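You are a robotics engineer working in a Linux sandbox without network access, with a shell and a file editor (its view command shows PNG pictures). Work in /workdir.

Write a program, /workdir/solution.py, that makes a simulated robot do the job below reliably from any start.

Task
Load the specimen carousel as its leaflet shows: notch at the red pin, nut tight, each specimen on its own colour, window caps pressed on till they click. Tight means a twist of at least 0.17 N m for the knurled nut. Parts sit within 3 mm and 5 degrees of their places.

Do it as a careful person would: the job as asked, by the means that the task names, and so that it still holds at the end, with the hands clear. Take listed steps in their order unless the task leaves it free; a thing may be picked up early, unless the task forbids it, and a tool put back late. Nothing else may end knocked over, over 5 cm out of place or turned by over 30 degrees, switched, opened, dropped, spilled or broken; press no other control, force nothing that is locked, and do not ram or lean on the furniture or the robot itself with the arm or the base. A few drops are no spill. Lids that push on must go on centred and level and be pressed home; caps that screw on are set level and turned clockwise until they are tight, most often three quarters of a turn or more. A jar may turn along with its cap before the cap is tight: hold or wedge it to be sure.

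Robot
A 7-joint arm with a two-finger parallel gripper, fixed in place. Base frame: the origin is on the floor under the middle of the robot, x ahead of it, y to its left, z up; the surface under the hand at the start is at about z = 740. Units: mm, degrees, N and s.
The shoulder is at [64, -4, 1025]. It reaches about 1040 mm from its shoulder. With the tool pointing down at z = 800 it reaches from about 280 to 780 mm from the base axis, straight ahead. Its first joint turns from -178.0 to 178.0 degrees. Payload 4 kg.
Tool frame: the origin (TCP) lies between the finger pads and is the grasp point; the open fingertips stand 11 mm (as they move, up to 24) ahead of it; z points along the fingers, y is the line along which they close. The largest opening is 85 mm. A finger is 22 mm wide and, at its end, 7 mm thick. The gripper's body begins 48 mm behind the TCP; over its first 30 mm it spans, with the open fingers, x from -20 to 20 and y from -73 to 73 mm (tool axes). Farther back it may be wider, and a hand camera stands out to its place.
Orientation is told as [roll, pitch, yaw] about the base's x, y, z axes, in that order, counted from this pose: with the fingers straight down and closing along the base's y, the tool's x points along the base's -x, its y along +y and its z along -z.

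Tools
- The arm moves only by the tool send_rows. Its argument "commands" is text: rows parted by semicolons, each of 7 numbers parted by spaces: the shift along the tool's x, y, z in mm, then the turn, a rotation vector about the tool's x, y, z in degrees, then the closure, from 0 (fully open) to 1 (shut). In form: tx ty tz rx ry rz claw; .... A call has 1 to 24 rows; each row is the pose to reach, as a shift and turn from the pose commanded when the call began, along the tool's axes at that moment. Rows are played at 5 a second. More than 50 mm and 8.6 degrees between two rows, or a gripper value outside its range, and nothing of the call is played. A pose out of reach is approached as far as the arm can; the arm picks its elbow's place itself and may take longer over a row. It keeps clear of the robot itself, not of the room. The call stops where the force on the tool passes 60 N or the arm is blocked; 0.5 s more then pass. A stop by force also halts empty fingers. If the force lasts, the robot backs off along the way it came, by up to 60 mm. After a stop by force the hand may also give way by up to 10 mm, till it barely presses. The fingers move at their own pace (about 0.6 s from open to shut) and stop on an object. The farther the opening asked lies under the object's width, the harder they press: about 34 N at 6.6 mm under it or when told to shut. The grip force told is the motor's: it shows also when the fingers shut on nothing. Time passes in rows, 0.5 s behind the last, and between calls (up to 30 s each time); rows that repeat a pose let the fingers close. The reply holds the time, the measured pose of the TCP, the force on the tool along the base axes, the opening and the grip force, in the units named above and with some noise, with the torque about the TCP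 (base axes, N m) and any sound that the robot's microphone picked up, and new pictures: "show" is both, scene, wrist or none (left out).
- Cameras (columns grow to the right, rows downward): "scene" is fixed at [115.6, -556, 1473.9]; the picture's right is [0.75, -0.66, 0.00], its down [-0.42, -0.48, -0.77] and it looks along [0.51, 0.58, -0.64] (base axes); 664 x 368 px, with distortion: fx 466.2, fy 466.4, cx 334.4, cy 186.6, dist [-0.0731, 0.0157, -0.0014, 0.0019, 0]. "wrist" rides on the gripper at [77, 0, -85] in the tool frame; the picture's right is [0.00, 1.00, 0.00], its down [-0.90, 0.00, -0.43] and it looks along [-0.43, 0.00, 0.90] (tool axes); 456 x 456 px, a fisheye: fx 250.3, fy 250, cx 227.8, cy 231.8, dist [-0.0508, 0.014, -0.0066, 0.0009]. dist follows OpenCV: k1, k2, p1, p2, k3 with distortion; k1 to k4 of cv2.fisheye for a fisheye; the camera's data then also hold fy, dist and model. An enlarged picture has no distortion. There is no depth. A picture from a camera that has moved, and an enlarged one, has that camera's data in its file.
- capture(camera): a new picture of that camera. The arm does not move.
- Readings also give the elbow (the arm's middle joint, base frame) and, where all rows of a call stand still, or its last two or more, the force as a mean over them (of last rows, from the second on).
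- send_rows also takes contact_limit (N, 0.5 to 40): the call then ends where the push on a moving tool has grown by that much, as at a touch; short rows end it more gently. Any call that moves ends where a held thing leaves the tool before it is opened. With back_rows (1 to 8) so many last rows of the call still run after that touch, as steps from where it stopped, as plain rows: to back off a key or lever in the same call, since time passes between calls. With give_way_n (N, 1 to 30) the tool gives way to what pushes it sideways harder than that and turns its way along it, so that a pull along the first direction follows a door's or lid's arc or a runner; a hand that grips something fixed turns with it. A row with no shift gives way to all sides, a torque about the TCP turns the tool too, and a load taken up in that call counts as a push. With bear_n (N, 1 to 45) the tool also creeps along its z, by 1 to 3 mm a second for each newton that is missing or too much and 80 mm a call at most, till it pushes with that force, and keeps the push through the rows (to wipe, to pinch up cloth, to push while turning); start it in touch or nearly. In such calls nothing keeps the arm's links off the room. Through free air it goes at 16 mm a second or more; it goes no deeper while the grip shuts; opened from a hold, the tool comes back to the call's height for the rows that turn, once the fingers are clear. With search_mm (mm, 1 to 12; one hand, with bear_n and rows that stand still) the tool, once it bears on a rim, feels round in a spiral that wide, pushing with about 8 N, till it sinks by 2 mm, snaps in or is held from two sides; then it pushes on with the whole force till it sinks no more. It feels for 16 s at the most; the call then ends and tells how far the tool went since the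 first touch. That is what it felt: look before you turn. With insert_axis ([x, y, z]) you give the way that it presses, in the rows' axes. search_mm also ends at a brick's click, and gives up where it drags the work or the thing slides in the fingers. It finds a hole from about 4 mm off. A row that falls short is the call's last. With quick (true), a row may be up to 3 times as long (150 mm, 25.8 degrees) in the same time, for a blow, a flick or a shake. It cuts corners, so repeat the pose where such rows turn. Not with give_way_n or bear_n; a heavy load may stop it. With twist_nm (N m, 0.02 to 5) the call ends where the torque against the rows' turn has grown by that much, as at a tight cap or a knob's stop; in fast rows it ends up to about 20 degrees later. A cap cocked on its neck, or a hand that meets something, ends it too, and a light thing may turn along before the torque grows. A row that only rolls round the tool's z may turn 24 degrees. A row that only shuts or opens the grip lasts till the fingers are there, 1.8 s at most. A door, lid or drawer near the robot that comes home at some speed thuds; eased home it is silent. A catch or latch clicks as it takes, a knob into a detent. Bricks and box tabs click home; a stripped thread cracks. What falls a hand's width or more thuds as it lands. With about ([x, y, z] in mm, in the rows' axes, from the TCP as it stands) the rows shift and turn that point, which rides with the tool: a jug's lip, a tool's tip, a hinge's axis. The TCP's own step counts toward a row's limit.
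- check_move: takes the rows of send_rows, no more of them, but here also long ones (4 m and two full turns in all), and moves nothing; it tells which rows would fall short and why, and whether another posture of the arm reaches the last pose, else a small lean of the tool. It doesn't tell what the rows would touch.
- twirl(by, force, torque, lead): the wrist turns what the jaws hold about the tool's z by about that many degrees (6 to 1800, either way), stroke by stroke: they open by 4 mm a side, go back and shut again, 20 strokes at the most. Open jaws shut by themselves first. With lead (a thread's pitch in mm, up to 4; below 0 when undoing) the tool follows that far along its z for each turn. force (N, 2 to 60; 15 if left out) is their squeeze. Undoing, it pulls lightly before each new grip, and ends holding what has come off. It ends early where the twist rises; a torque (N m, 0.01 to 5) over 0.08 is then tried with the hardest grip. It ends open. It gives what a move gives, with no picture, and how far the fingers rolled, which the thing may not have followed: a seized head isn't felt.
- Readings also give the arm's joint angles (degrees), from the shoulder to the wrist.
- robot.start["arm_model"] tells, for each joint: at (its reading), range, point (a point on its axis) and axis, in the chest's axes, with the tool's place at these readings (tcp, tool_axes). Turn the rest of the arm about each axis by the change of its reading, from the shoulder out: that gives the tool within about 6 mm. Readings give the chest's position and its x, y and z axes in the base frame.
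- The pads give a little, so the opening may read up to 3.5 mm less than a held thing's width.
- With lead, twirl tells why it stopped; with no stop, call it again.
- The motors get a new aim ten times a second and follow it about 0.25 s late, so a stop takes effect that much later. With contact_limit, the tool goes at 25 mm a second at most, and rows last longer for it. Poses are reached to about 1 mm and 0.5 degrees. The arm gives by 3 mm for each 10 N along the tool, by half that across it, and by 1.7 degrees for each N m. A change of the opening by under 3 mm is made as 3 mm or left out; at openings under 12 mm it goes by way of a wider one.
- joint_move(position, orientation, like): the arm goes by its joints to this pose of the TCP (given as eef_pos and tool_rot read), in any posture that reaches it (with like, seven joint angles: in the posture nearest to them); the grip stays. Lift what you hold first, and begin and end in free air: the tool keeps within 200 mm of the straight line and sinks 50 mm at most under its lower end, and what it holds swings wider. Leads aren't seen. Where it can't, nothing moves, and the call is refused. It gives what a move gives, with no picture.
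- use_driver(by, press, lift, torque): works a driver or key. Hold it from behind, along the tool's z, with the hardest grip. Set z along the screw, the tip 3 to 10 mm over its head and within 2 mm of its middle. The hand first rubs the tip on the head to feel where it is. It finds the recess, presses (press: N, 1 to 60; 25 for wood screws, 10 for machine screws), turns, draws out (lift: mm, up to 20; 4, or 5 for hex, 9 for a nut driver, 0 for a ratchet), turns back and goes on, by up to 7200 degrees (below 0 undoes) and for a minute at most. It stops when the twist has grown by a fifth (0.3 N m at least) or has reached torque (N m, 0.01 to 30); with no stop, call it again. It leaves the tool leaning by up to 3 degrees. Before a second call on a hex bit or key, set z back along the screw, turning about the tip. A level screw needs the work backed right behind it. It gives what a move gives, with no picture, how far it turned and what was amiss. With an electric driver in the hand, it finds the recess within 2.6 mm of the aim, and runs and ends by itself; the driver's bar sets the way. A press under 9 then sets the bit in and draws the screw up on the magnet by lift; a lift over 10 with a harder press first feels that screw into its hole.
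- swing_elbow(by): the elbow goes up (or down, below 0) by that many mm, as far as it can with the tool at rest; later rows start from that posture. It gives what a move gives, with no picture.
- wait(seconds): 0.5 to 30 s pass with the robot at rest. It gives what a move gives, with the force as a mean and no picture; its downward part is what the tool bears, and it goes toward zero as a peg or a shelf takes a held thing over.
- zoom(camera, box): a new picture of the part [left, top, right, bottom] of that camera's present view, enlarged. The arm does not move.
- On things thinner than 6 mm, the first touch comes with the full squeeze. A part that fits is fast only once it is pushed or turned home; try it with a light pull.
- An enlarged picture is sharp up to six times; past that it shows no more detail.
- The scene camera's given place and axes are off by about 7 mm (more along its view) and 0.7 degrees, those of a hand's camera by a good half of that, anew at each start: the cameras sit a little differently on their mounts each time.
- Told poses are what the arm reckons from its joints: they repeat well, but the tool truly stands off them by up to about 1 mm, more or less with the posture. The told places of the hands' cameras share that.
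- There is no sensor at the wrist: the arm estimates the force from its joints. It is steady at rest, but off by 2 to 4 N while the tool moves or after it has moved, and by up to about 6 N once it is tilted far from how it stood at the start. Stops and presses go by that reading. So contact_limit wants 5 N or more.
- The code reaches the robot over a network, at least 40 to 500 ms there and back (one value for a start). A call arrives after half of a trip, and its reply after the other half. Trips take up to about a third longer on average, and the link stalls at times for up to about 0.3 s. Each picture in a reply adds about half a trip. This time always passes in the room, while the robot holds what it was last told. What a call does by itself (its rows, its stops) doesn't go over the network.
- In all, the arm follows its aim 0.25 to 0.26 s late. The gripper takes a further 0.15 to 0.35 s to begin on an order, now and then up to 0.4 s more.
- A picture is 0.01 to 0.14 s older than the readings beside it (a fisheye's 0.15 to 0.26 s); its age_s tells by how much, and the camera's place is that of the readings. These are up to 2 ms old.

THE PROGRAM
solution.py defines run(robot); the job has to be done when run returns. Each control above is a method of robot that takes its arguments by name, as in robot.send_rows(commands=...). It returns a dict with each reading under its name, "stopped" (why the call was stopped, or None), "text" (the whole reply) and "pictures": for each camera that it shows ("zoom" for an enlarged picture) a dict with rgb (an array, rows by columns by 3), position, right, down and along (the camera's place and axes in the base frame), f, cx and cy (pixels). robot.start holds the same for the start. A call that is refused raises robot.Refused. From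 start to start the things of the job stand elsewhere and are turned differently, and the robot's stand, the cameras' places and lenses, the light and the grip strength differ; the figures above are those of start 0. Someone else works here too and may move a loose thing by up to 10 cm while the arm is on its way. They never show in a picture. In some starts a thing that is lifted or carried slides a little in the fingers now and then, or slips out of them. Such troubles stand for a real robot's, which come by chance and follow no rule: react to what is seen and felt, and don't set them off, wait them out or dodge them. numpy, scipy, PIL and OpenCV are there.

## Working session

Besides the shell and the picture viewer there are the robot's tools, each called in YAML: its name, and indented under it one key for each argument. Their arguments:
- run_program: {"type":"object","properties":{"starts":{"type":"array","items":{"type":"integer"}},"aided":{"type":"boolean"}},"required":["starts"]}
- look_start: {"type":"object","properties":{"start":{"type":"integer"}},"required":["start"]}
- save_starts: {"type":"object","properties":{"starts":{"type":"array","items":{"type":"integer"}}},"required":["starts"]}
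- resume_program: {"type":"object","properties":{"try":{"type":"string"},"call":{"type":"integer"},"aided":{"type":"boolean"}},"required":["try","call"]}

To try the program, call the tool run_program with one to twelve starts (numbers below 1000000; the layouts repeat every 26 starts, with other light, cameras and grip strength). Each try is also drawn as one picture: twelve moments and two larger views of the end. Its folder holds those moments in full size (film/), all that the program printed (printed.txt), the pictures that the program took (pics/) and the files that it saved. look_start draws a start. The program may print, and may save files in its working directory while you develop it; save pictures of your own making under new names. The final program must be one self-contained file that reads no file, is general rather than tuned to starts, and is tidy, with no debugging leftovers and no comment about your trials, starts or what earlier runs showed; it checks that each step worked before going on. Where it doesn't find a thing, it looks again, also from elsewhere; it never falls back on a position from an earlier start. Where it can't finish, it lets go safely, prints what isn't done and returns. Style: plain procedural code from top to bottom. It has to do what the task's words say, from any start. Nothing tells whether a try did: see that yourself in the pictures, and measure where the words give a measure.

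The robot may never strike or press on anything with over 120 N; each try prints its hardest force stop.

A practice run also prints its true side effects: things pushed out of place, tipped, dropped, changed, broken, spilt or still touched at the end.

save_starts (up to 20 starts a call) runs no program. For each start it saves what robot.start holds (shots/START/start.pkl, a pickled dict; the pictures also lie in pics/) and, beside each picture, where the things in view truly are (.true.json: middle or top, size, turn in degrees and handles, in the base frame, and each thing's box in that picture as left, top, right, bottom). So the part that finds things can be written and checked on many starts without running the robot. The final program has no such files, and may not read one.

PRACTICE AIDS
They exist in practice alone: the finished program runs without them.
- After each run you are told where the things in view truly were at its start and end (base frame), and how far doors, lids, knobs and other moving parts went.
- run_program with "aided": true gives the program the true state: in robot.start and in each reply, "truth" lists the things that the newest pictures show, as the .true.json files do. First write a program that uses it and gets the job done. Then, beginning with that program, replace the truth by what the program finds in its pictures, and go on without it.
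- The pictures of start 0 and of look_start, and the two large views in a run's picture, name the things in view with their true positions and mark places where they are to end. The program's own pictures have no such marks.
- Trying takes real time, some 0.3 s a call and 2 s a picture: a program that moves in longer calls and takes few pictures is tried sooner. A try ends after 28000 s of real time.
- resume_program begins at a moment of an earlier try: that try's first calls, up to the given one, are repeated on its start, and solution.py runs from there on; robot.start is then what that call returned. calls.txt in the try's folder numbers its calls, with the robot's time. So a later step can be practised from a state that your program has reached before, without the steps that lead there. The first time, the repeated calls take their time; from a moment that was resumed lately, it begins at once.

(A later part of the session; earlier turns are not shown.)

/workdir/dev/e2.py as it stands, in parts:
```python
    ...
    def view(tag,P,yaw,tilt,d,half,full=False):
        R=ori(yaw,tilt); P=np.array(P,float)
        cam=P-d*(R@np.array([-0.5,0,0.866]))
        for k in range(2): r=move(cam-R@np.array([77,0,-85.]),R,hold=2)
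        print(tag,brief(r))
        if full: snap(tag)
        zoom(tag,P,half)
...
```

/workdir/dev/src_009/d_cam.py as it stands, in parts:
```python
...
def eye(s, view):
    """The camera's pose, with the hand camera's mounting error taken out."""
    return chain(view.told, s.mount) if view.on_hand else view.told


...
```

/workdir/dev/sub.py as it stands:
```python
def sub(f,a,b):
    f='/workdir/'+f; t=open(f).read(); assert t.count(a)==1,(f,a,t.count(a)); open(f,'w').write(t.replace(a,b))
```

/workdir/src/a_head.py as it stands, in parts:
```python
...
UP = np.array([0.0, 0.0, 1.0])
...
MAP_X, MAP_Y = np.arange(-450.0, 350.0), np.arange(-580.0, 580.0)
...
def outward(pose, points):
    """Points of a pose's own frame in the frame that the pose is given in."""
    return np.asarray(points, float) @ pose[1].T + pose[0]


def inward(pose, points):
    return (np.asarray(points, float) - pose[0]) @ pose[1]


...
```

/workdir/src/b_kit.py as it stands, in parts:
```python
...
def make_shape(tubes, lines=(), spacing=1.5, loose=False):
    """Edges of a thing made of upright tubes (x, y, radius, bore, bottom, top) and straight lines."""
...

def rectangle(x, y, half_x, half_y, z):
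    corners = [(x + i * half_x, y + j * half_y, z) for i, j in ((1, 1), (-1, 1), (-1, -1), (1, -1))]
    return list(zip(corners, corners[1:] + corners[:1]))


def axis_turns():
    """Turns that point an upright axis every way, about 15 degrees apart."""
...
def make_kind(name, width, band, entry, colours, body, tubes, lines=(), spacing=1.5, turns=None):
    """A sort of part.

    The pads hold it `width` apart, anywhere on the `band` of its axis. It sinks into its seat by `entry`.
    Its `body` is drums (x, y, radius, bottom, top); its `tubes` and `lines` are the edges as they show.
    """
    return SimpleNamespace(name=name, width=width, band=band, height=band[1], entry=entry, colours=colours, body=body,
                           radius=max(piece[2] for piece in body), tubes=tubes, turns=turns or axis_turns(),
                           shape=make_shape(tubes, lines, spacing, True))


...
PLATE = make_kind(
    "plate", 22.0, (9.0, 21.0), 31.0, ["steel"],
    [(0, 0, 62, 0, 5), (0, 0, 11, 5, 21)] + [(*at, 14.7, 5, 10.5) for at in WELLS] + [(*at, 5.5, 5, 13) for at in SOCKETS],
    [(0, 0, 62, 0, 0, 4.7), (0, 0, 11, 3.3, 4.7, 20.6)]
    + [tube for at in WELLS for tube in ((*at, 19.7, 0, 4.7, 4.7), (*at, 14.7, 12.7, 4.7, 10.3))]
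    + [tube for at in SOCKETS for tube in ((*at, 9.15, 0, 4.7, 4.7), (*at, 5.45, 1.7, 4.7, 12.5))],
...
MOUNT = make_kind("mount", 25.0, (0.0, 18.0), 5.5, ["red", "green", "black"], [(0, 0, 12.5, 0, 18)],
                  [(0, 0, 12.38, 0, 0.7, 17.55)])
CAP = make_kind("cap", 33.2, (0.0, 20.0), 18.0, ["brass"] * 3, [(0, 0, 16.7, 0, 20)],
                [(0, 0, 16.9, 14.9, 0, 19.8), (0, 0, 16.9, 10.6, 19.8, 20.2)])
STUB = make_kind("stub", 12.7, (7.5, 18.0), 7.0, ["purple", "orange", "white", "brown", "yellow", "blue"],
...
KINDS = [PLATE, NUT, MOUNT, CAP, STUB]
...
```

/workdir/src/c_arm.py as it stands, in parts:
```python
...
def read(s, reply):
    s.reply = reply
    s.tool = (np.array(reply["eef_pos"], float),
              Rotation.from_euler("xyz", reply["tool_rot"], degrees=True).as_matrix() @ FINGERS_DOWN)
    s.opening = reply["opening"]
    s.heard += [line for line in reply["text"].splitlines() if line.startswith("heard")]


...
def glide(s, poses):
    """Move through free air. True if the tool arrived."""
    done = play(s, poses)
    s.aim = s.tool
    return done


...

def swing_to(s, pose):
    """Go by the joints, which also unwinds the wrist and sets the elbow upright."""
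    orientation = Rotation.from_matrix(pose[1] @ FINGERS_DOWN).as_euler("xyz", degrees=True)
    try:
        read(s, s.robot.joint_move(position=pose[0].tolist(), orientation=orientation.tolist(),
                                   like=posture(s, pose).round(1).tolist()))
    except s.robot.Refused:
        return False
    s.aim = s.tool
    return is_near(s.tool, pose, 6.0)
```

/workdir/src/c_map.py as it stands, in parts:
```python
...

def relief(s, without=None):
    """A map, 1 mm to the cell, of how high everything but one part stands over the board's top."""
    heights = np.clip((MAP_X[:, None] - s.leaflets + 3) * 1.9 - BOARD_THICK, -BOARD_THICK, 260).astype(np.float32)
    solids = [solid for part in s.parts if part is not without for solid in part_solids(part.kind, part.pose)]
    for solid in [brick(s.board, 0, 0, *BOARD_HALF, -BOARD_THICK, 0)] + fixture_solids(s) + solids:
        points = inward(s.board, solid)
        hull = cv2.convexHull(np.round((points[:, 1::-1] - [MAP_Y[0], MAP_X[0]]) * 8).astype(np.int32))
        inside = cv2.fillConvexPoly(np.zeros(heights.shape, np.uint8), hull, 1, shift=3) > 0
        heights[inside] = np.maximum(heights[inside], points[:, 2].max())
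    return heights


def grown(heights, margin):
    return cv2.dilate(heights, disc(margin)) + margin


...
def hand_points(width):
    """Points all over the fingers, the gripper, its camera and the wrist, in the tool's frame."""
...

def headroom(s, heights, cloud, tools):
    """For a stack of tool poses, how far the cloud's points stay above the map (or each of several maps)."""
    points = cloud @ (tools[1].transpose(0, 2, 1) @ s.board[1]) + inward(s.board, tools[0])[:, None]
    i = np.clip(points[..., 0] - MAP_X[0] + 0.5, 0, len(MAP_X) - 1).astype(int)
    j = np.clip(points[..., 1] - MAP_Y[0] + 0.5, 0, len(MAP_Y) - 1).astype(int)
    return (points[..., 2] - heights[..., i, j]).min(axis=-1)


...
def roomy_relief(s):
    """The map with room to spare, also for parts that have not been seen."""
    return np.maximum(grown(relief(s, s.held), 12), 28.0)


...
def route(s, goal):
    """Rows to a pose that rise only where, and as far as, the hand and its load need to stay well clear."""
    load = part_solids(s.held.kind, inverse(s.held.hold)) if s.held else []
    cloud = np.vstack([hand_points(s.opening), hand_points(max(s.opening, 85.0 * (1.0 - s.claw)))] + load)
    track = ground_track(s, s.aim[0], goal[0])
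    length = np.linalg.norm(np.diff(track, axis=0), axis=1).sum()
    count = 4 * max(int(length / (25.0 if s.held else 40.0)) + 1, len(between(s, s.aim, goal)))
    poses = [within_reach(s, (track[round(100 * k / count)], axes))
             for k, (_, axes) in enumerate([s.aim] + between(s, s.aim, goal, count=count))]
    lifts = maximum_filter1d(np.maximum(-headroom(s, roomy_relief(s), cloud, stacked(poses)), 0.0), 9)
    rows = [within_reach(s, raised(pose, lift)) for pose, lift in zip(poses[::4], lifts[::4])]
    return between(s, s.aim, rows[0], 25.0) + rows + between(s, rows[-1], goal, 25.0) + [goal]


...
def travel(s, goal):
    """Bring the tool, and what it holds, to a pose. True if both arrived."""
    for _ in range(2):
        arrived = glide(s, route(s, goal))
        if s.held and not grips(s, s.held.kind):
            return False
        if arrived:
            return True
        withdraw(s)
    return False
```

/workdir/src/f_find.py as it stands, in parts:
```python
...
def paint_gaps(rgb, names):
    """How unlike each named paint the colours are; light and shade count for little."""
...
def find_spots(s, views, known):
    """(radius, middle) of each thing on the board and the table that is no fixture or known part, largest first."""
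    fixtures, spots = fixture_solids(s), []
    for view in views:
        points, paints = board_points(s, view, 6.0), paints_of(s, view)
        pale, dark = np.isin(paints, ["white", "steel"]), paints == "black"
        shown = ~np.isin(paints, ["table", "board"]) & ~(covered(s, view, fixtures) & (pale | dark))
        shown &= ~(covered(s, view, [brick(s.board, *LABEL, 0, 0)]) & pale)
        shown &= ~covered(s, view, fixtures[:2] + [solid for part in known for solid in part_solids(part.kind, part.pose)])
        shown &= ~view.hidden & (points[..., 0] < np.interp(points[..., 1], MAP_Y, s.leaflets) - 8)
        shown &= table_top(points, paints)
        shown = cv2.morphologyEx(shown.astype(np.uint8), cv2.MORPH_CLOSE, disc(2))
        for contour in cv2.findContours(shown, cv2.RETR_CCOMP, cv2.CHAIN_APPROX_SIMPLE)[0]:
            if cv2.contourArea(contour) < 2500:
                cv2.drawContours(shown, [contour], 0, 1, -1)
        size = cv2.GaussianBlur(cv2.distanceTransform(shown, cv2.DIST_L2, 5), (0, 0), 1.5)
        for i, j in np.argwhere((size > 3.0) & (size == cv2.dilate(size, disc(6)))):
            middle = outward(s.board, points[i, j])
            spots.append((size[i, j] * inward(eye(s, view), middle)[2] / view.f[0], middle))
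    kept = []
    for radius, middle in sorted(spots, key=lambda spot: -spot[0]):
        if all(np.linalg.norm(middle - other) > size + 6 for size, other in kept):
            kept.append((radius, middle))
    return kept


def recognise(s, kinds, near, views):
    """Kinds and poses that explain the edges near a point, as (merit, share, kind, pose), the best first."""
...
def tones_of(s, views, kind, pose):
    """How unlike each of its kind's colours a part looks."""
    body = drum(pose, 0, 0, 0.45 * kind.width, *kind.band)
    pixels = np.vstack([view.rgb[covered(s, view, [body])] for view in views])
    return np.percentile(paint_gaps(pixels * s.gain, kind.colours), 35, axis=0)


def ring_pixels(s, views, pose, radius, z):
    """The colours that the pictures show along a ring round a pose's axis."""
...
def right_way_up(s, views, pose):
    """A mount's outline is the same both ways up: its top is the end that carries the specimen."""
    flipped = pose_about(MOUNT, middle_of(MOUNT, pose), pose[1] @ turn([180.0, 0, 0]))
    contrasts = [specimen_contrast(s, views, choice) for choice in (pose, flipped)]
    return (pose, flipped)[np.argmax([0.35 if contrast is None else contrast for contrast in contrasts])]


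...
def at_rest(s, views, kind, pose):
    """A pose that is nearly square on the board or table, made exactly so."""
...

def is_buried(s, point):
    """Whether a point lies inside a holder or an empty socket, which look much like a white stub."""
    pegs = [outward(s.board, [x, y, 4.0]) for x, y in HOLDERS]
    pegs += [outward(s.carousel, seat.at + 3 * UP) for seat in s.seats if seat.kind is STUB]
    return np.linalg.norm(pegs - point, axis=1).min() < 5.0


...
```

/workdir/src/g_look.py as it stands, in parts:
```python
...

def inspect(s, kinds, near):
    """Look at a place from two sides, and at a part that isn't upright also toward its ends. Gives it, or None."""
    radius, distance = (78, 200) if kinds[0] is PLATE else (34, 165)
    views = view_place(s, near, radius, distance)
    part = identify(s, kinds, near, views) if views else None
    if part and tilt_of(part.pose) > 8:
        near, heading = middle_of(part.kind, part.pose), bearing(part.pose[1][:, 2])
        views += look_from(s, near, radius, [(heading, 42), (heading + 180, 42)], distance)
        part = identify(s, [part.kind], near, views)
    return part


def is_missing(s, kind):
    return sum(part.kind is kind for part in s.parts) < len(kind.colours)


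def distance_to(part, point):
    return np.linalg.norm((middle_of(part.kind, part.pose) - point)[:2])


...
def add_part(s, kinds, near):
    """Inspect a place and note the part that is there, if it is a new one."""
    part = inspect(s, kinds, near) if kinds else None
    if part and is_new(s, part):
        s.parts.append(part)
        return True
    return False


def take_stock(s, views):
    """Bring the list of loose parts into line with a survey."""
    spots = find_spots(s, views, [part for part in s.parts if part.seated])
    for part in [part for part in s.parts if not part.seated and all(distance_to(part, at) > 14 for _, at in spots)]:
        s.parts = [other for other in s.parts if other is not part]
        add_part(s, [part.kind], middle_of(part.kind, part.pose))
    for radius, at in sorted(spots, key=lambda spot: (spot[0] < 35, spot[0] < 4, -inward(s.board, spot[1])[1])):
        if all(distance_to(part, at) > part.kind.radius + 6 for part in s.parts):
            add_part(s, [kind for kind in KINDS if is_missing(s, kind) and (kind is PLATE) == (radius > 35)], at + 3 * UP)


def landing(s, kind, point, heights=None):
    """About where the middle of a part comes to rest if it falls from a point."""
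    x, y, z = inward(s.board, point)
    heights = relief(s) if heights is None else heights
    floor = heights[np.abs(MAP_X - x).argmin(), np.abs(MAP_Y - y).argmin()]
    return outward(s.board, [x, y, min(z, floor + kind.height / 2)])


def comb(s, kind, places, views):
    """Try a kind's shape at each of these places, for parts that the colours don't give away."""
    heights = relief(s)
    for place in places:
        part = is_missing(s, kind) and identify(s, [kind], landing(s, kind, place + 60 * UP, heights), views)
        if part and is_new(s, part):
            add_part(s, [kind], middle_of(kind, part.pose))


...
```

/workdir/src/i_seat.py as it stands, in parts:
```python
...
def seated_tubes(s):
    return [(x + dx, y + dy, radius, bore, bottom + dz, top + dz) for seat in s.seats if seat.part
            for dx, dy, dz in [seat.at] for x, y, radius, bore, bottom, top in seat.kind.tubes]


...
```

```bash
cd /workdir && for r in runs/009_* runs/010_* runs/011_* runs/012_*; do grep -A2 "search_mm" $r/trace.txt 2>/dev/null| sed 's/  */ /g; s/{.*}//; s/ q \[[^]]*\]//' | cut -c1-250 | sed "s|^|${r:5} |"; done | grep -v "= True (put\|--$"; grep -h "hold shift" runs/011_*/trace.txt runs/012_*/trace.txt | grep "ttilt [0-3] " | sed 's/.*err\[//; s/\].*//' | awk '{x=sqrt($1*$1+$2*$2); print (x<1?"<1":x<2?"<2":x<3?"<3":">3")}' | sort | uniq -c
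```

```text
009_start1  471.1 #172 send_rows  p [670.7, 14.6, 818.0] F [-1.3, -1.7, 0.6] open 24.3 the tool went since the first touch: [-2.5, -1.1, 0.1] | stopped in row 8: it sank and bears again, or is held from two sides; the commanded pose is now the measured one
009_start1  481.3 = False (insert) 
009_start1  484.8 measure_hold 
009_start1  578.0 #229 send_rows  p [612.5, 51.0, 817.2] F [-1.4, 1.6, 0.6] open 33.3 the tool went since the first touch: [-0.9, -0.3, -1.4] | heard: snap | stopped in row 8: it sank and bears again, or is held from two sides; the commanded pose is now the mea
009_start1  587.9 = True (insert) 
009_start1  615.0 #245 send_rows  p [667.9, 16.6, 817.5] F [-0.9, -1.9, 2.1] open 34.5 the tool went since the first touch: [-0.9, 0.1, -1.7] | heard: snap | stopped in row 8: it sank and bears again, or is held from two sides; the commanded pose is now the mea
009_start1  625.0 = True (insert) 
009_start1  769.6 #323 send_rows  p [616.8, 16.0, 821.6] F [-0.7, 0.4, 0.9] open 12.9 the tool went since the first touch: [-1.4, -0.6, 0.0] | stopped in row 8: it sank and bears again, or is held from two sides; the commanded pose is now the measured one
009_start1  779.4 = False (insert) 
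009_start1  782.9 measure_hold 
009_start1  811.0 #344 send_rows  p [639.7, 3.4, 821.0] F [-2.8, 0.3, 1.1] open 12.3 the tool went since the first touch: [-0.6, -0.4, -6.9] | stopped in row 8: it sank and bears again, or is held from two sides; the commanded pose is now the measured one
009_start1  814.8 = False (insert) 
009_start1  818.3 measure_hold 
009_start1  998.8 #403 send_rows  p [580.4, -120.4, 781.6] F [-3.2, -2.2, 1.3] open 12.3 the tool went since the first touch: [-0.6, 0.3, -7.7] | stopped in row 8: it sank and bears again, or is held from two sides; the commanded pose is now the measured one
009_start1  1002.7 = False (insert) 
009_start1  1006.2 measure_hold 
009_start10  152.2 #88 send_rows  p [497.0, -426.2, 815.6] F [1.5, 1.4, 1.2] open 21.6 the tool went since the first touch: [0.0, 0.4, -6.3] | stopped in row 8: it sank and bears again, or is held from two sides; the commanded pose is now the measured one
009_start10  155.9 = True (insert) 
009_start10  463.8 #165 send_rows  p [484.2, -464.4, 817.7] F [1.1, 1.9, 0.8] open 24.8 the tool went since the first touch: [-2.1, 0.4, -0.2] | stopped in row 8: it sank and bears again, or is held from two sides; the commanded pose is now the measured one
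009_start10  473.9 = False (insert) 
009_start10  477.4 measure_hold 
009_start10  541.7 #208 send_rows  p [531.4, -418.6, 819.8] F [1.0, 2.0, 1.3] open 33.2 the tool went since the first touch: [-1.6, 0.5, -0.1] | stopped in row 8: it sank and bears again, or is held from two sides; the commanded pose is now the measured one
009_start10  551.5 = True (insert) 
009_start10  589.2 #229 send_rows  p [463.8, -391.9, 818.3] F [0.7, 2.8, 0.6] open 33.2 the tool went since the first touch: [-2.8, 2.4, -0.7] | stopped in row 8: it sank and bears again, or is held from two sides; the commanded pose is now the measured one
009_start10  600.0 = True (insert) 
009_start10  634.6 #249 send_rows  p [485.8, -464.4, 816.9] F [0.9, 0.8, 0.6] open 33.2 the tool went since the first touch: [1.0, 0.2, -1.4] | heard: snap | stopped in row 8: it sank and bears again, or is held from two sides; the commanded pose is now the meas
009_start10  641.6 = True (insert) 
009_start10  666.9 #265 send_rows  p [531.7, -448.4, 818.9] F [-0.9, 1.6, -0.1] open 12.8 the tool went since the first touch: [-2.1, 0.9, -1.5] | stopped in row 8: it sank and bears again, or is held from two sides; the commanded pose is now the measured one
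009_start10  677.5 = False (insert) 
009_start10  681.0 measure_hold 
009_start11  210.3 #108 send_rows  p [653.0, 49.9, 833.2] F [-0.1, -4.1, 1.0] open 24.0 the tool went since the first touch: [-1.3, 0.0, -4.2] | stopped in row 8: it sank and bears again, or is held from two sides; the commanded pose is now the measured one
009_start11  221.9 = False (insert) 
009_start11  225.0 measure_hold 
009_start11  230.3 #116 send_rows  p [653.3, 49.2, 831.9] F [9.6, 0.1, 5.2] open 24.0 the tool went since the first touch: [-0.5, -0.8, -3.9]
009_start11  248.9 = True (insert) 
009_start11  633.2 #218 send_rows  p [613.0, 50.8, 818.6] F [0.4, -2.9, 7.3] open 33.2 the tool went since the first touch: [-0.4, 0.6, -0.2]
009_start11  651.7 = True (insert) 
009_start11  691.8 #239 send_rows  p [671.3, 14.2, 818.6] F [1.3, -0.1, 1.1] open 34.3 the tool went since the first touch: [-1.5, -0.6, -0.3] | stopped in row 8: it sank and bears again, or is held from two sides; the commanded pose is now the measured one
009_start11  702.2 = True (insert) 
009_start5  389.7 #133 send_rows  p [671.3, 33.8, 817.6] F [0.4, 1.5, 2.8] open 24.8 the tool went since the first touch: [-2.3, -0.8, -4.8] | stopped in row 8: it sank and bears again, or is held from two sides; the commanded pose is now the measured one
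009_start5  401.1 = False (insert) 
009_start5  404.3 measure_hold 
009_start5  479.3 #191 send_rows  p [672.2, 35.7, 817.9] F [0.2, -2.3, 11.0] open 34.6 the tool went since the first touch: [-0.8, 1.2, -0.2]
009_start5  497.2 = True (insert) 
009_start5  541.3 #218 send_rows  p [609.5, -1.1, 819.6] F [1.1, 2.5, 2.5] open 34.6 the tool went since the first touch: [-1.4, -0.9, 0.0] | stopped in row 8: it sank and bears again, or is held from two sides; the commanded pose is now the measured one
009_start5  550.9 = True (insert) 
009_start5  584.0 #239 send_rows  p [671.5, -39.3, 817.5] F [2.1, 2.1, -0.5] open 34.6 the tool went since the first touch: [-1.6, -0.9, -2.0] | heard: snap | stopped in row 8: it sank and bears again, or is held from two sides; the commanded pose is now the me
009_start5  593.7 = True (insert) 
011_start0  476.7 #154 send_rows  p [671.1, 14.2, 817.6] F [1.6, 0.0, 0.6] open 24.8 the tool went since the first touch: [-2.3, -0.4, 0.0] | stopped in row 8: it sank and bears again, or is held from two sides; the commanded pose is now the measured one
011_start0  485.1 = True (insert) 
011_start0  679.1 #253 send_rows  p [693.2, 60.7, 821.5] F [0.3, 0.2, 1.4] open 12.8 the tool went since the first touch: [-1.3, 0.1, -7.8] | stopped in row 8: it sank and bears again, or is held from two sides; the commanded pose is now the measured one
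011_start0  682.1 = True (insert) 
011_start0  1003.5 #405 send_rows  p [605.2, 4.2, 813.9] F [1.6, -2.0, 4.3] open 12.8 the tool went since the first touch: [1.7, 1.6, -8.6] | stopped in row 8: it sank and bears again, or is held from two sides; the commanded pose is now the measured one
011_start0  1008.3 = True (insert) 
011_start12  781.7 #294 send_rows  p [719.3, 84.3, 817.8] F [2.7, 1.0, -0.2] open 24.7 the tool went since the first touch: [-2.3, 0.2, -0.2] | stopped in row 8: it sank and bears again, or is held from two sides; the commanded pose is now the measured one
011_start12  790.1 = True (insert) 
011_start12  1132.3 #461 send_rows  p [667.1, 18.8, 822.7] F [1.2, 1.0, 1.6] open 12.5 the tool went since the first touch: [-2.3, 3.3, -5.6] | stopped in row 8: it sank and bears again, or is held from two sides; the commanded pose is now the measured one
011_start12  1137.7 = True (insert) 
011_start12  1309.9 #538 send_rows  p [655.6, 94.2, 814.6] F [1.8, -0.3, 0.5] open 12.5 the tool went since the first touch: [1.7, -2.8, -9.0] | stopped in row 8: it sank and bears again, or is held from two sides; the commanded pose is now the measured one
011_start12  1316.6 = True (insert) 
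011_start6  437.6 #153 send_rows  p [672.0, 64.0, 817.7] F [-2.3, -0.9, 1.1] open 24.9 the tool went since the first touch: [-1.7, -0.3, -4.6] | stopped in row 8: it sank and bears again, or is held from two sides; the commanded pose is now the measured one
011_start6  447.7 = True (insert) 
011_start6  472.7 #170 send_rows  p [613.3, 99.9, 817.7] F [0.2, -0.5, -2.1] open 24.9 the tool went since the first touch: [-2.0, -0.7, -5.5] | stopped in row 8: it sank and bears again, or is held from two sides; the commanded pose is now the measured one
011_start6  482.5 = True (insert) 
011_start6  659.0 #270 send_rows  p [691.5, 112.3, 820.9] F [-0.8, -0.1, 0.8] open 12.3 the tool went since the first touch: [-3.2, 2.2, -7.7] | stopped in row 8: it sank and bears again, or is held from two sides; the commanded pose is now the measured one
011_start6  665.0 = True (insert) 
011_start6  778.2 #337 send_rows  p [615.8, 66.8, 820.7] F [-0.2, 0.5, -0.4] open 12.3 the tool went since the first touch: [-2.0, -0.3, -0.1] | stopped in row 8: it sank and bears again, or is held from two sides; the commanded pose is now the measured one
011_start6  787.4 = True (insert) 
011_start6  812.1 #354 send_rows  p [638.6, 54.0, 820.5] F [0.6, -0.8, 0.5] open 12.3 the tool went since the first touch: [-3.0, 1.5, -8.5] | stopped in row 8: it sank and bears again, or is held from two sides; the commanded pose is now the measured one
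011_start6  818.2 = True (insert) 
011_start7  878.5 #354 send_rows  p [534.1, -447.4, 819.9] F [1.2, -0.6, 0.3] open 12.5 the tool went since the first touch: [-0.7, 2.8, -8.6] | stopped in row 8: it sank and bears again, or is held from two sides; the commanded pose is now the measured one
011_start7  883.9 = True (insert) 
011_start7  999.2 #414 send_rows  p [493.9, -379.2, 820.1] F [0.5, 1.0, 3.1] open 12.7 the tool went since the first touch: [-1.5, -0.2, -7.8] | stopped in row 8: it sank and bears again, or is held from two sides; the commanded pose is now the measured one
011_start7  1002.5 = True (insert) 
011_start7  1064.2 #448 send_rows  p [454.7, -449.4, 820.4] F [0.6, 0.9, 0.3] open 12.5 the tool went since the first touch: [-1.4, 2.2, -8.5] | stopped in row 8: it sank and bears again, or is held from two sides; the commanded pose is now the measured one
011_start7  1068.2 = True (insert) 
011_start7  1436.3 #592 send_rows  p [324.0, -494.2, 781.5] F [1.3, -0.7, 0.5] open 12.7 the tool went since the first touch: [-2.3, 1.6, -8.5] | stopped in row 8: it sank and bears again, or is held from two sides; the commanded pose is now the measured one
011_start7  1442.1 = True (insert) 
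012_start4  1207.8 #547 send_rows  p [639.6, 20.4, 817.4] F [-1.2, 1.5, 0.6] open 12.5 the tool went since the first touch: [0.6, 7.4, -7.5] | stopped in row 8: it sank and bears again, or is held from two sides; the commanded pose is now the measured one
012_start4  1214.0 = True (insert) 
     18 <1
     17 <2
      9 <3
      1 >3
```

```bash
cd /workdir && cp -r src dev/src_012 && cat > dev/p13.py <<'E'
exec(open('/workdir/dev/sub.py').read())
# --- kit
sub('src/b_kit.py','''[(0, 0, 16.9, 14.9, 0, 19.8), (0, 0, 16.9, 10.6, 19.8, 20.2)])''','''[(0, 0, 16.9, 14.9, 0, 19.8), (0, 0, 16.9, 10.6, 19.8, 20.2), (0, 0, 14.9, 0, 19.8, 19.8)])''')
sub('src/b_kit.py','''def rectangle(''','''def within(tubes, points, skin=0.0):
    """Which points lie in the wall of one of the tubes, deeper than `skin`."""
    x, y, radius, bore, bottom, top = np.array(tubes, float).T
    r, z = np.hypot(points[:, :1] - x, points[:, 1:2] - y), points[:, 2:]
    return ((r < radius - skin) & (r >= bore) & (z > bottom + skin) & (z < top - skin)).any(axis=1)


def rectangle(''')
sub('src/b_kit.py','''    return SimpleNamespace(name=name, width=width, band=band, height=band[1], entry=entry, colours=colours, body=body,
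                           radius=max(piece[2] for piece in body), tubes=tubes, turns=turns or axis_turns(),
                           shape=make_shape(tubes, lines, spacing, True))''','''    radius = max(piece[2] for piece in body)
    grid = np.mgrid[-radius:radius:19j, -radius:radius:19j, 0.5:band[1] - 0.5:10j].reshape(3, -1).T
    return SimpleNamespace(name=name, width=width, band=band, height=band[1], entry=entry, colours=colours, body=body,
                           radius=radius, tubes=tubes, turns=turns or axis_turns(), filling=grid[within(tubes, grid)],
                           shape=make_shape(tubes, lines, spacing, True))''')
# --- map
sub('src/c_map.py','''def relief(s, without=None):
    """A map, 1 mm to the cell, of how high everything but one part stands over the board's top."""''','''def all_but(s, part):
    return [other for other in s.parts if other is not part]


def relief(s, parts):
    """A map, 1 mm to the cell, of how high the fixtures and these parts stand over the board's top."""''')
sub('src/c_map.py','''for part in s.parts if part is not without for solid''','''for part in parts for solid''')
sub('src/c_map.py','''def headroom(s, heights, cloud, tools):
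    """For a stack of tool poses, how far the cloud's points stay above the map (or each of several maps)."""
    points = cloud @ (tools[1].transpose(0, 2, 1) @ s.board[1]) + inward(s.board, tools[0])[:, None]
    i = np.clip(points[..., 0] - MAP_X[0] + 0.5, 0, len(MAP_X) - 1).astype(int)
    j = np.clip(points[..., 1] - MAP_Y[0] + 0.5, 0, len(MAP_Y) - 1).astype(int)
    return (points[..., 2] - heights[..., i, j]).min(axis=-1)
''','''def under(heights, points):
    """What a map, or each of several maps, holds under points of the board's frame."""
    i = np.clip(points[..., 0] - MAP_X[0] + 0.5, 0, len(MAP_X) - 1).astype(int)
    j = np.clip(points[..., 1] - MAP_Y[0] + 0.5, 0, len(MAP_Y) - 1).astype(int)
    return heights[..., i, j]


def headroom(s, heights, cloud, tools):
    """For a stack of tool poses, how far the cloud's points stay above the map."""
    points = cloud @ (tools[1].transpose(0, 2, 1) @ s.board[1]) + inward(s.board, tools[0])[:, None]
    return (points[..., 2] - under(heights, points)).min(axis=-1)
''')
sub('src/c_map.py','grown(relief(s, s.held), 12)','grown(relief(s, all_but(s, s.held)), 12)')
sub('src/c_map.py','''    cloud = np.vstack([hand_points(s.opening), hand_points(max(s.opening, 85.0 * (1.0 - s.claw)))] + load)
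''','''    widths = [s.opening] if s.held else np.linspace(s.opening, 85.0 * (1.0 - s.claw), 3)
    cloud = np.vstack([hand_points(width) for width in widths] + load)
''')
sub('src/c_map.py','''    for _ in range(2):
        arrived = glide(s, route(s, goal))''','''    for _ in range(2):
        raise_elbow(s)
        arrived = glide(s, route(s, goal))''')
sub('src/c_arm.py','''def swing_to(s, pose):''','''def raise_elbow(s):
    """The elbow drifts sideways as the hand turns; bring it back up before a joint runs out of range."""
    if abs(s.reply["joint angles"][2]) > 50 and not s.held:
        read(s, s.robot.swing_elbow(by=300))
        s.aim = s.tool


def swing_to(s, pose):''')
# --- find
sub('src/f_find.py','''    """(radius, middle) of each thing on the board and the table that is no fixture or known part, largest first."""''','''    """What shows on the board and the table besides fixtures and known parts, largest first; shadows may be among it."""''')
sub('src/f_find.py','''        shown = cv2.morphologyEx(''','''        coloured = cv2.blur(np.float32(shown & ~dark), (15, 15))
        shown = cv2.morphologyEx(''')
sub('src/f_find.py','''            spots.append((size[i, j] * inward(eye(s, view), middle)[2] / view.f[0], middle))
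    kept = []
    for radius, middle in sorted(spots, key=lambda spot: -spot[0]):
        if all(np.linalg.norm(middle - other) > size + 6 for size, other in kept):
            kept.append((radius, middle))
    return kept''','''            radius = size[i, j] * inward(eye(s, view), middle)[2] / view.f[0]
            if radius > 6.0 or coloured[i, j] > 0.1:
                spots.append(SimpleNamespace(at=middle, radius=radius))
    kept = []
    for spot in sorted(spots, key=lambda spot: -spot.radius):
        if all(np.linalg.norm(spot.at - other.at) > other.radius + 6 for other in kept):
            kept.append(spot)
    return kept''')
sub('src/f_find.py','''    """How unlike each of its kind's colours a part looks."""''','''    """How unlike each of its kind's colours a part looks. Bare brass shows its colour only where the light falls."""''')
sub('src/f_find.py','''    return np.percentile(paint_gaps(pixels * s.gain, kind.colours), 35, axis=0)


def ring_pixels''','''    return np.percentile(paint_gaps(pixels * s.gain, kind.colours), 8 if "brass" in kind.colours else 35, axis=0)


def ring_pixels''')
t=open('/workdir/src/f_find.py').read()
t=t[:t.index('def is_buried')]+'''def could_rest(s, kind, pose):
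    """Whether a part can be at a pose: not in the air, and not inside something else, as a socket that looks like it."""
    points = outward(pose, kind.filling)
    on_board = inward(s.board, points)
    buried = on_board[:, 2] < under(relief(s, []), on_board) - 1.0
    if seated_tubes(s):
        buried |= within(seated_tubes(s), inward(s.carousel, points), 0.3)
    return buried.mean() < 0.15 and (on_board[:, 2] - under(grown(relief(s, s.parts), 1), on_board)).min() < 3.0


def identify(s, kinds, near, views):
    """The part that the pictures show near a point, or None."""
    for worth, share, kind, pose in recognise(s, kinds, near, views):
        if share > 0.7 and worth > 8.0:
            pose = at_rest(s, views, kind, right_way_up(s, views, pose) if kind is MOUNT else pose)
            tones = tones_of(s, views, kind, pose)
            if tones.min() < 0.4 and could_rest(s, kind, pose):
                return SimpleNamespace(kind=kind, pose=pose, tones=tones, hold=None, gap=None, seated=False)
    return None
'''
open('/workdir/src/f_find.py','w').write(t)
# --- look
sub('src/g_look.py','''all(distance_to(part, at) > 14 for _, at in spots)]:
        s.parts = [other for other in s.parts if other is not part]''','''all(distance_to(part, spot.at) > 14 for spot in spots)]:
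        s.parts = all_but(s, part)''')
sub('src/g_look.py','''    for radius, at in sorted(spots, key=lambda spot: (spot[0] < 35, spot[0] < 4, -inward(s.board, spot[1])[1])):
        if all(distance_to(part, at) > part.kind.radius + 6 for part in s.parts):
            add_part(s, [kind for kind in KINDS if is_missing(s, kind) and (kind is PLATE) == (radius > 35)], at + 3 * UP)
''','''    for spot in sorted(spots, key=lambda spot: (spot.radius < 35, spot.radius < 4, -inward(s.board, spot.at)[1])):
        kinds = [kind for kind in KINDS if is_missing(s, kind) and (kind is PLATE) == (spot.radius > 35)]
        if kinds and all(distance_to(part, spot.at) > part.kind.radius + 6 for part in s.parts):
            add_part(s, kinds, spot.at + 3 * UP)
''')
sub('src/g_look.py','inspect(s, kinds, near) if kinds else None','inspect(s, kinds, near)')
sub('src/g_look.py','''def landing(s, kind, point, heights=None):
    """About where the middle of a part comes to rest if it falls from a point."""
    x, y, z = inward(s.board, point)
    heights = relief(s) if heights is None else heights
    floor = heights[np.abs(MAP_X - x).argmin(), np.abs(MAP_Y - y).argmin()]
    return outward(s.board, [x, y, min(z, floor + kind.height / 2)])
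''','''def landing(s, kind, point):
    """About where the middle of a part comes to rest if it falls from a point."""
    point = inward(s.board, point)
    return outward(s.board, [*point[:2], min(point[2], under(relief(s, s.parts), point) + kind.height / 2)])
''')
sub('src/g_look.py','''    heights = relief(s)
    for place''','''    for place''')
sub('src/g_look.py','landing(s, kind, place + 60 * UP, heights)','landing(s, kind, place + 60 * UP)')
E
python dev/p13.py; cat dev/t_id.py; cat dev/t_plan.py
```

```text
exec(open('/workdir/dev/lib.py').read())
cal=pickle.load(open('/workdir/dev/cal.pkl','rb'))
K={'polished mount':MOUNT,'knurled nut':NUT,'tall stub':STUB,'window cap':CAP,'carousel plate':PLATE}
rng=np.random.default_rng(0); ims=[]
for st in cal:
    s,d=load8(st); s.mount,s.board,s.stand,pl=cal[st]
    measure_light(s,[v for t,v,_ in d['log'] if t=='survey'])
    groups={}
    for tag,v,t in d['log']:
        if tag=='part' and t['name'] in K: groups.setdefault(id(t),(t,[]))[1].append(v)
    for t,vs in groups.values():
        if t['tilt']<5 and st not in (0,6): continue
        t0=time.time(); k=K[t['name']]
        p=identify(s,[k],np.array(t['centre'])+rng.normal(0,2,3),vs)
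        if not p: print(st,t['name'],t['tilt'],'none'); continue
        fl=pose_about(MOUNT, middle_of(MOUNT, p.pose), p.pose[1] @ turn([180.0, 0, 0]))
        print(st,t['name'],t['tilt'],round(tilt_of(p.pose),1),middle_of(k,p.pose)-t['centre'],p.tones,round(height_over_floor(s,k,p.pose),1),round(time.time()-t0,1),[specimen_contrast(s,vs,q) for q in (p.pose,fl)] if k is MOUNT else '')
exec(open('/workdir/dev/lib.py').read())
K={'polished mount':MOUNT,'knurled nut':NUT,'tall stub':STUB,'window cap':CAP,'carousel plate':PLATE}
rng=np.random.default_rng(0)
for st in map(int,sys.argv[1:]):
    s=fake(pickle.load(open(f'/workdir/shots/{st}/start.pkl','rb')))
    T={}
    for f in glob.glob(f'/workdir/shots/{st}/pics/*.true.json'):
        for t in json.load(open(f))['things']: T[(t['name'],tuple(t['centre']))]=t
    P=[t for t in T.values() if t['name']=='carousel plate'][0]
    a=P['yaw']+65; s.board=s.stand=(np.array(P['centre'])-yaw(a)@[52,215,10],yaw(a)); s.leaflets=np.full(len(MAP_Y),175.0)
    s.parts=[]
    for t in T.values():
        if t['name'] in K:
            k=K[t['name']]
            h=a-90 if k is CAP else rng.uniform(0,360)
            axes=yaw(a+25) if k is PLATE else yaw(h)@turn([0,t['tilt'],0])
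            p=SimpleNamespace(kind=k,pose=pose_about(k,np.array(t['centre'],float),axes),seated=False)
            if t['tilt'] in (0,90,180): p.pose=raised(p.pose,-height_over_floor(s,k,p.pose))
            s.parts.append(p)
    car=chain(s.stand,(PLATE_SEAT*UP,np.eye(3)))
    seats={'plate':[(0,0,0)],'nut':[(0,0,21)],'mount':[(*w,5) for w in WELLS],'cap':[(*w,5) for w in WELLS],'stub':[(*w,6) for w in SOCKETS]}
    print('start',st)
    for k in KINDS:
        for part,at in zip([p for p in s.parts if p.kind is k],seats[k.name]):
            for n in range(5):
                t0=time.time()
                cost,*plan=next_move(s,part,part.pose,chain(car,(np.array(at,float),np.eye(3))))
                if not plan[0]: print('  ',k.name,'NO PLAN',inward(s.board,part.pose[0]),tilt_of(part.pose),round(time.time()-t0,1)); break
                hold,pose,goal=plan
                A,B=chain(part.pose,hold),chain(pose,hold)
                maps=np.array([grown(relief(s,part),m) for m in (1,2,3,4)])
                cl=[is_clear(s,maps,hand_points(k.width+2*g),stacked([q])).sum() for q,g in((A,5),(B,2.5))]
                x,_,z=inward(hold,np.mean(k.band)*UP)
                if cost>4.5 or tilt_of(part.pose)>5: print(f"   {k.name:6} {cost:4.1f} tilt {tilt_of(part.pose):3.0f} pitch {angle_between(hold[1][:,2],-UP):3.0f} across {x:4.1f} depth {fingertip(k.width)-z:4.1f} lean {angle_between(A[1][:,2],-UP):2.0f}/{angle_between(B[1][:,2],-UP):2.0f} strain {strain(s,A):.1f}/{strain(s,B):.1f} room {cl[0]}/{cl[1]} j7 {posture(s,A)[6]:4.0f}/{posture(s,B)[6]:4.0f}",'seat' if goal.final else f'park {tilt_of(goal.pose):.0f} drop {goal.drop}',round(time.time()-t0,1))
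                part.pose=raised(pose,-goal.drop)
                if goal.final: break
```

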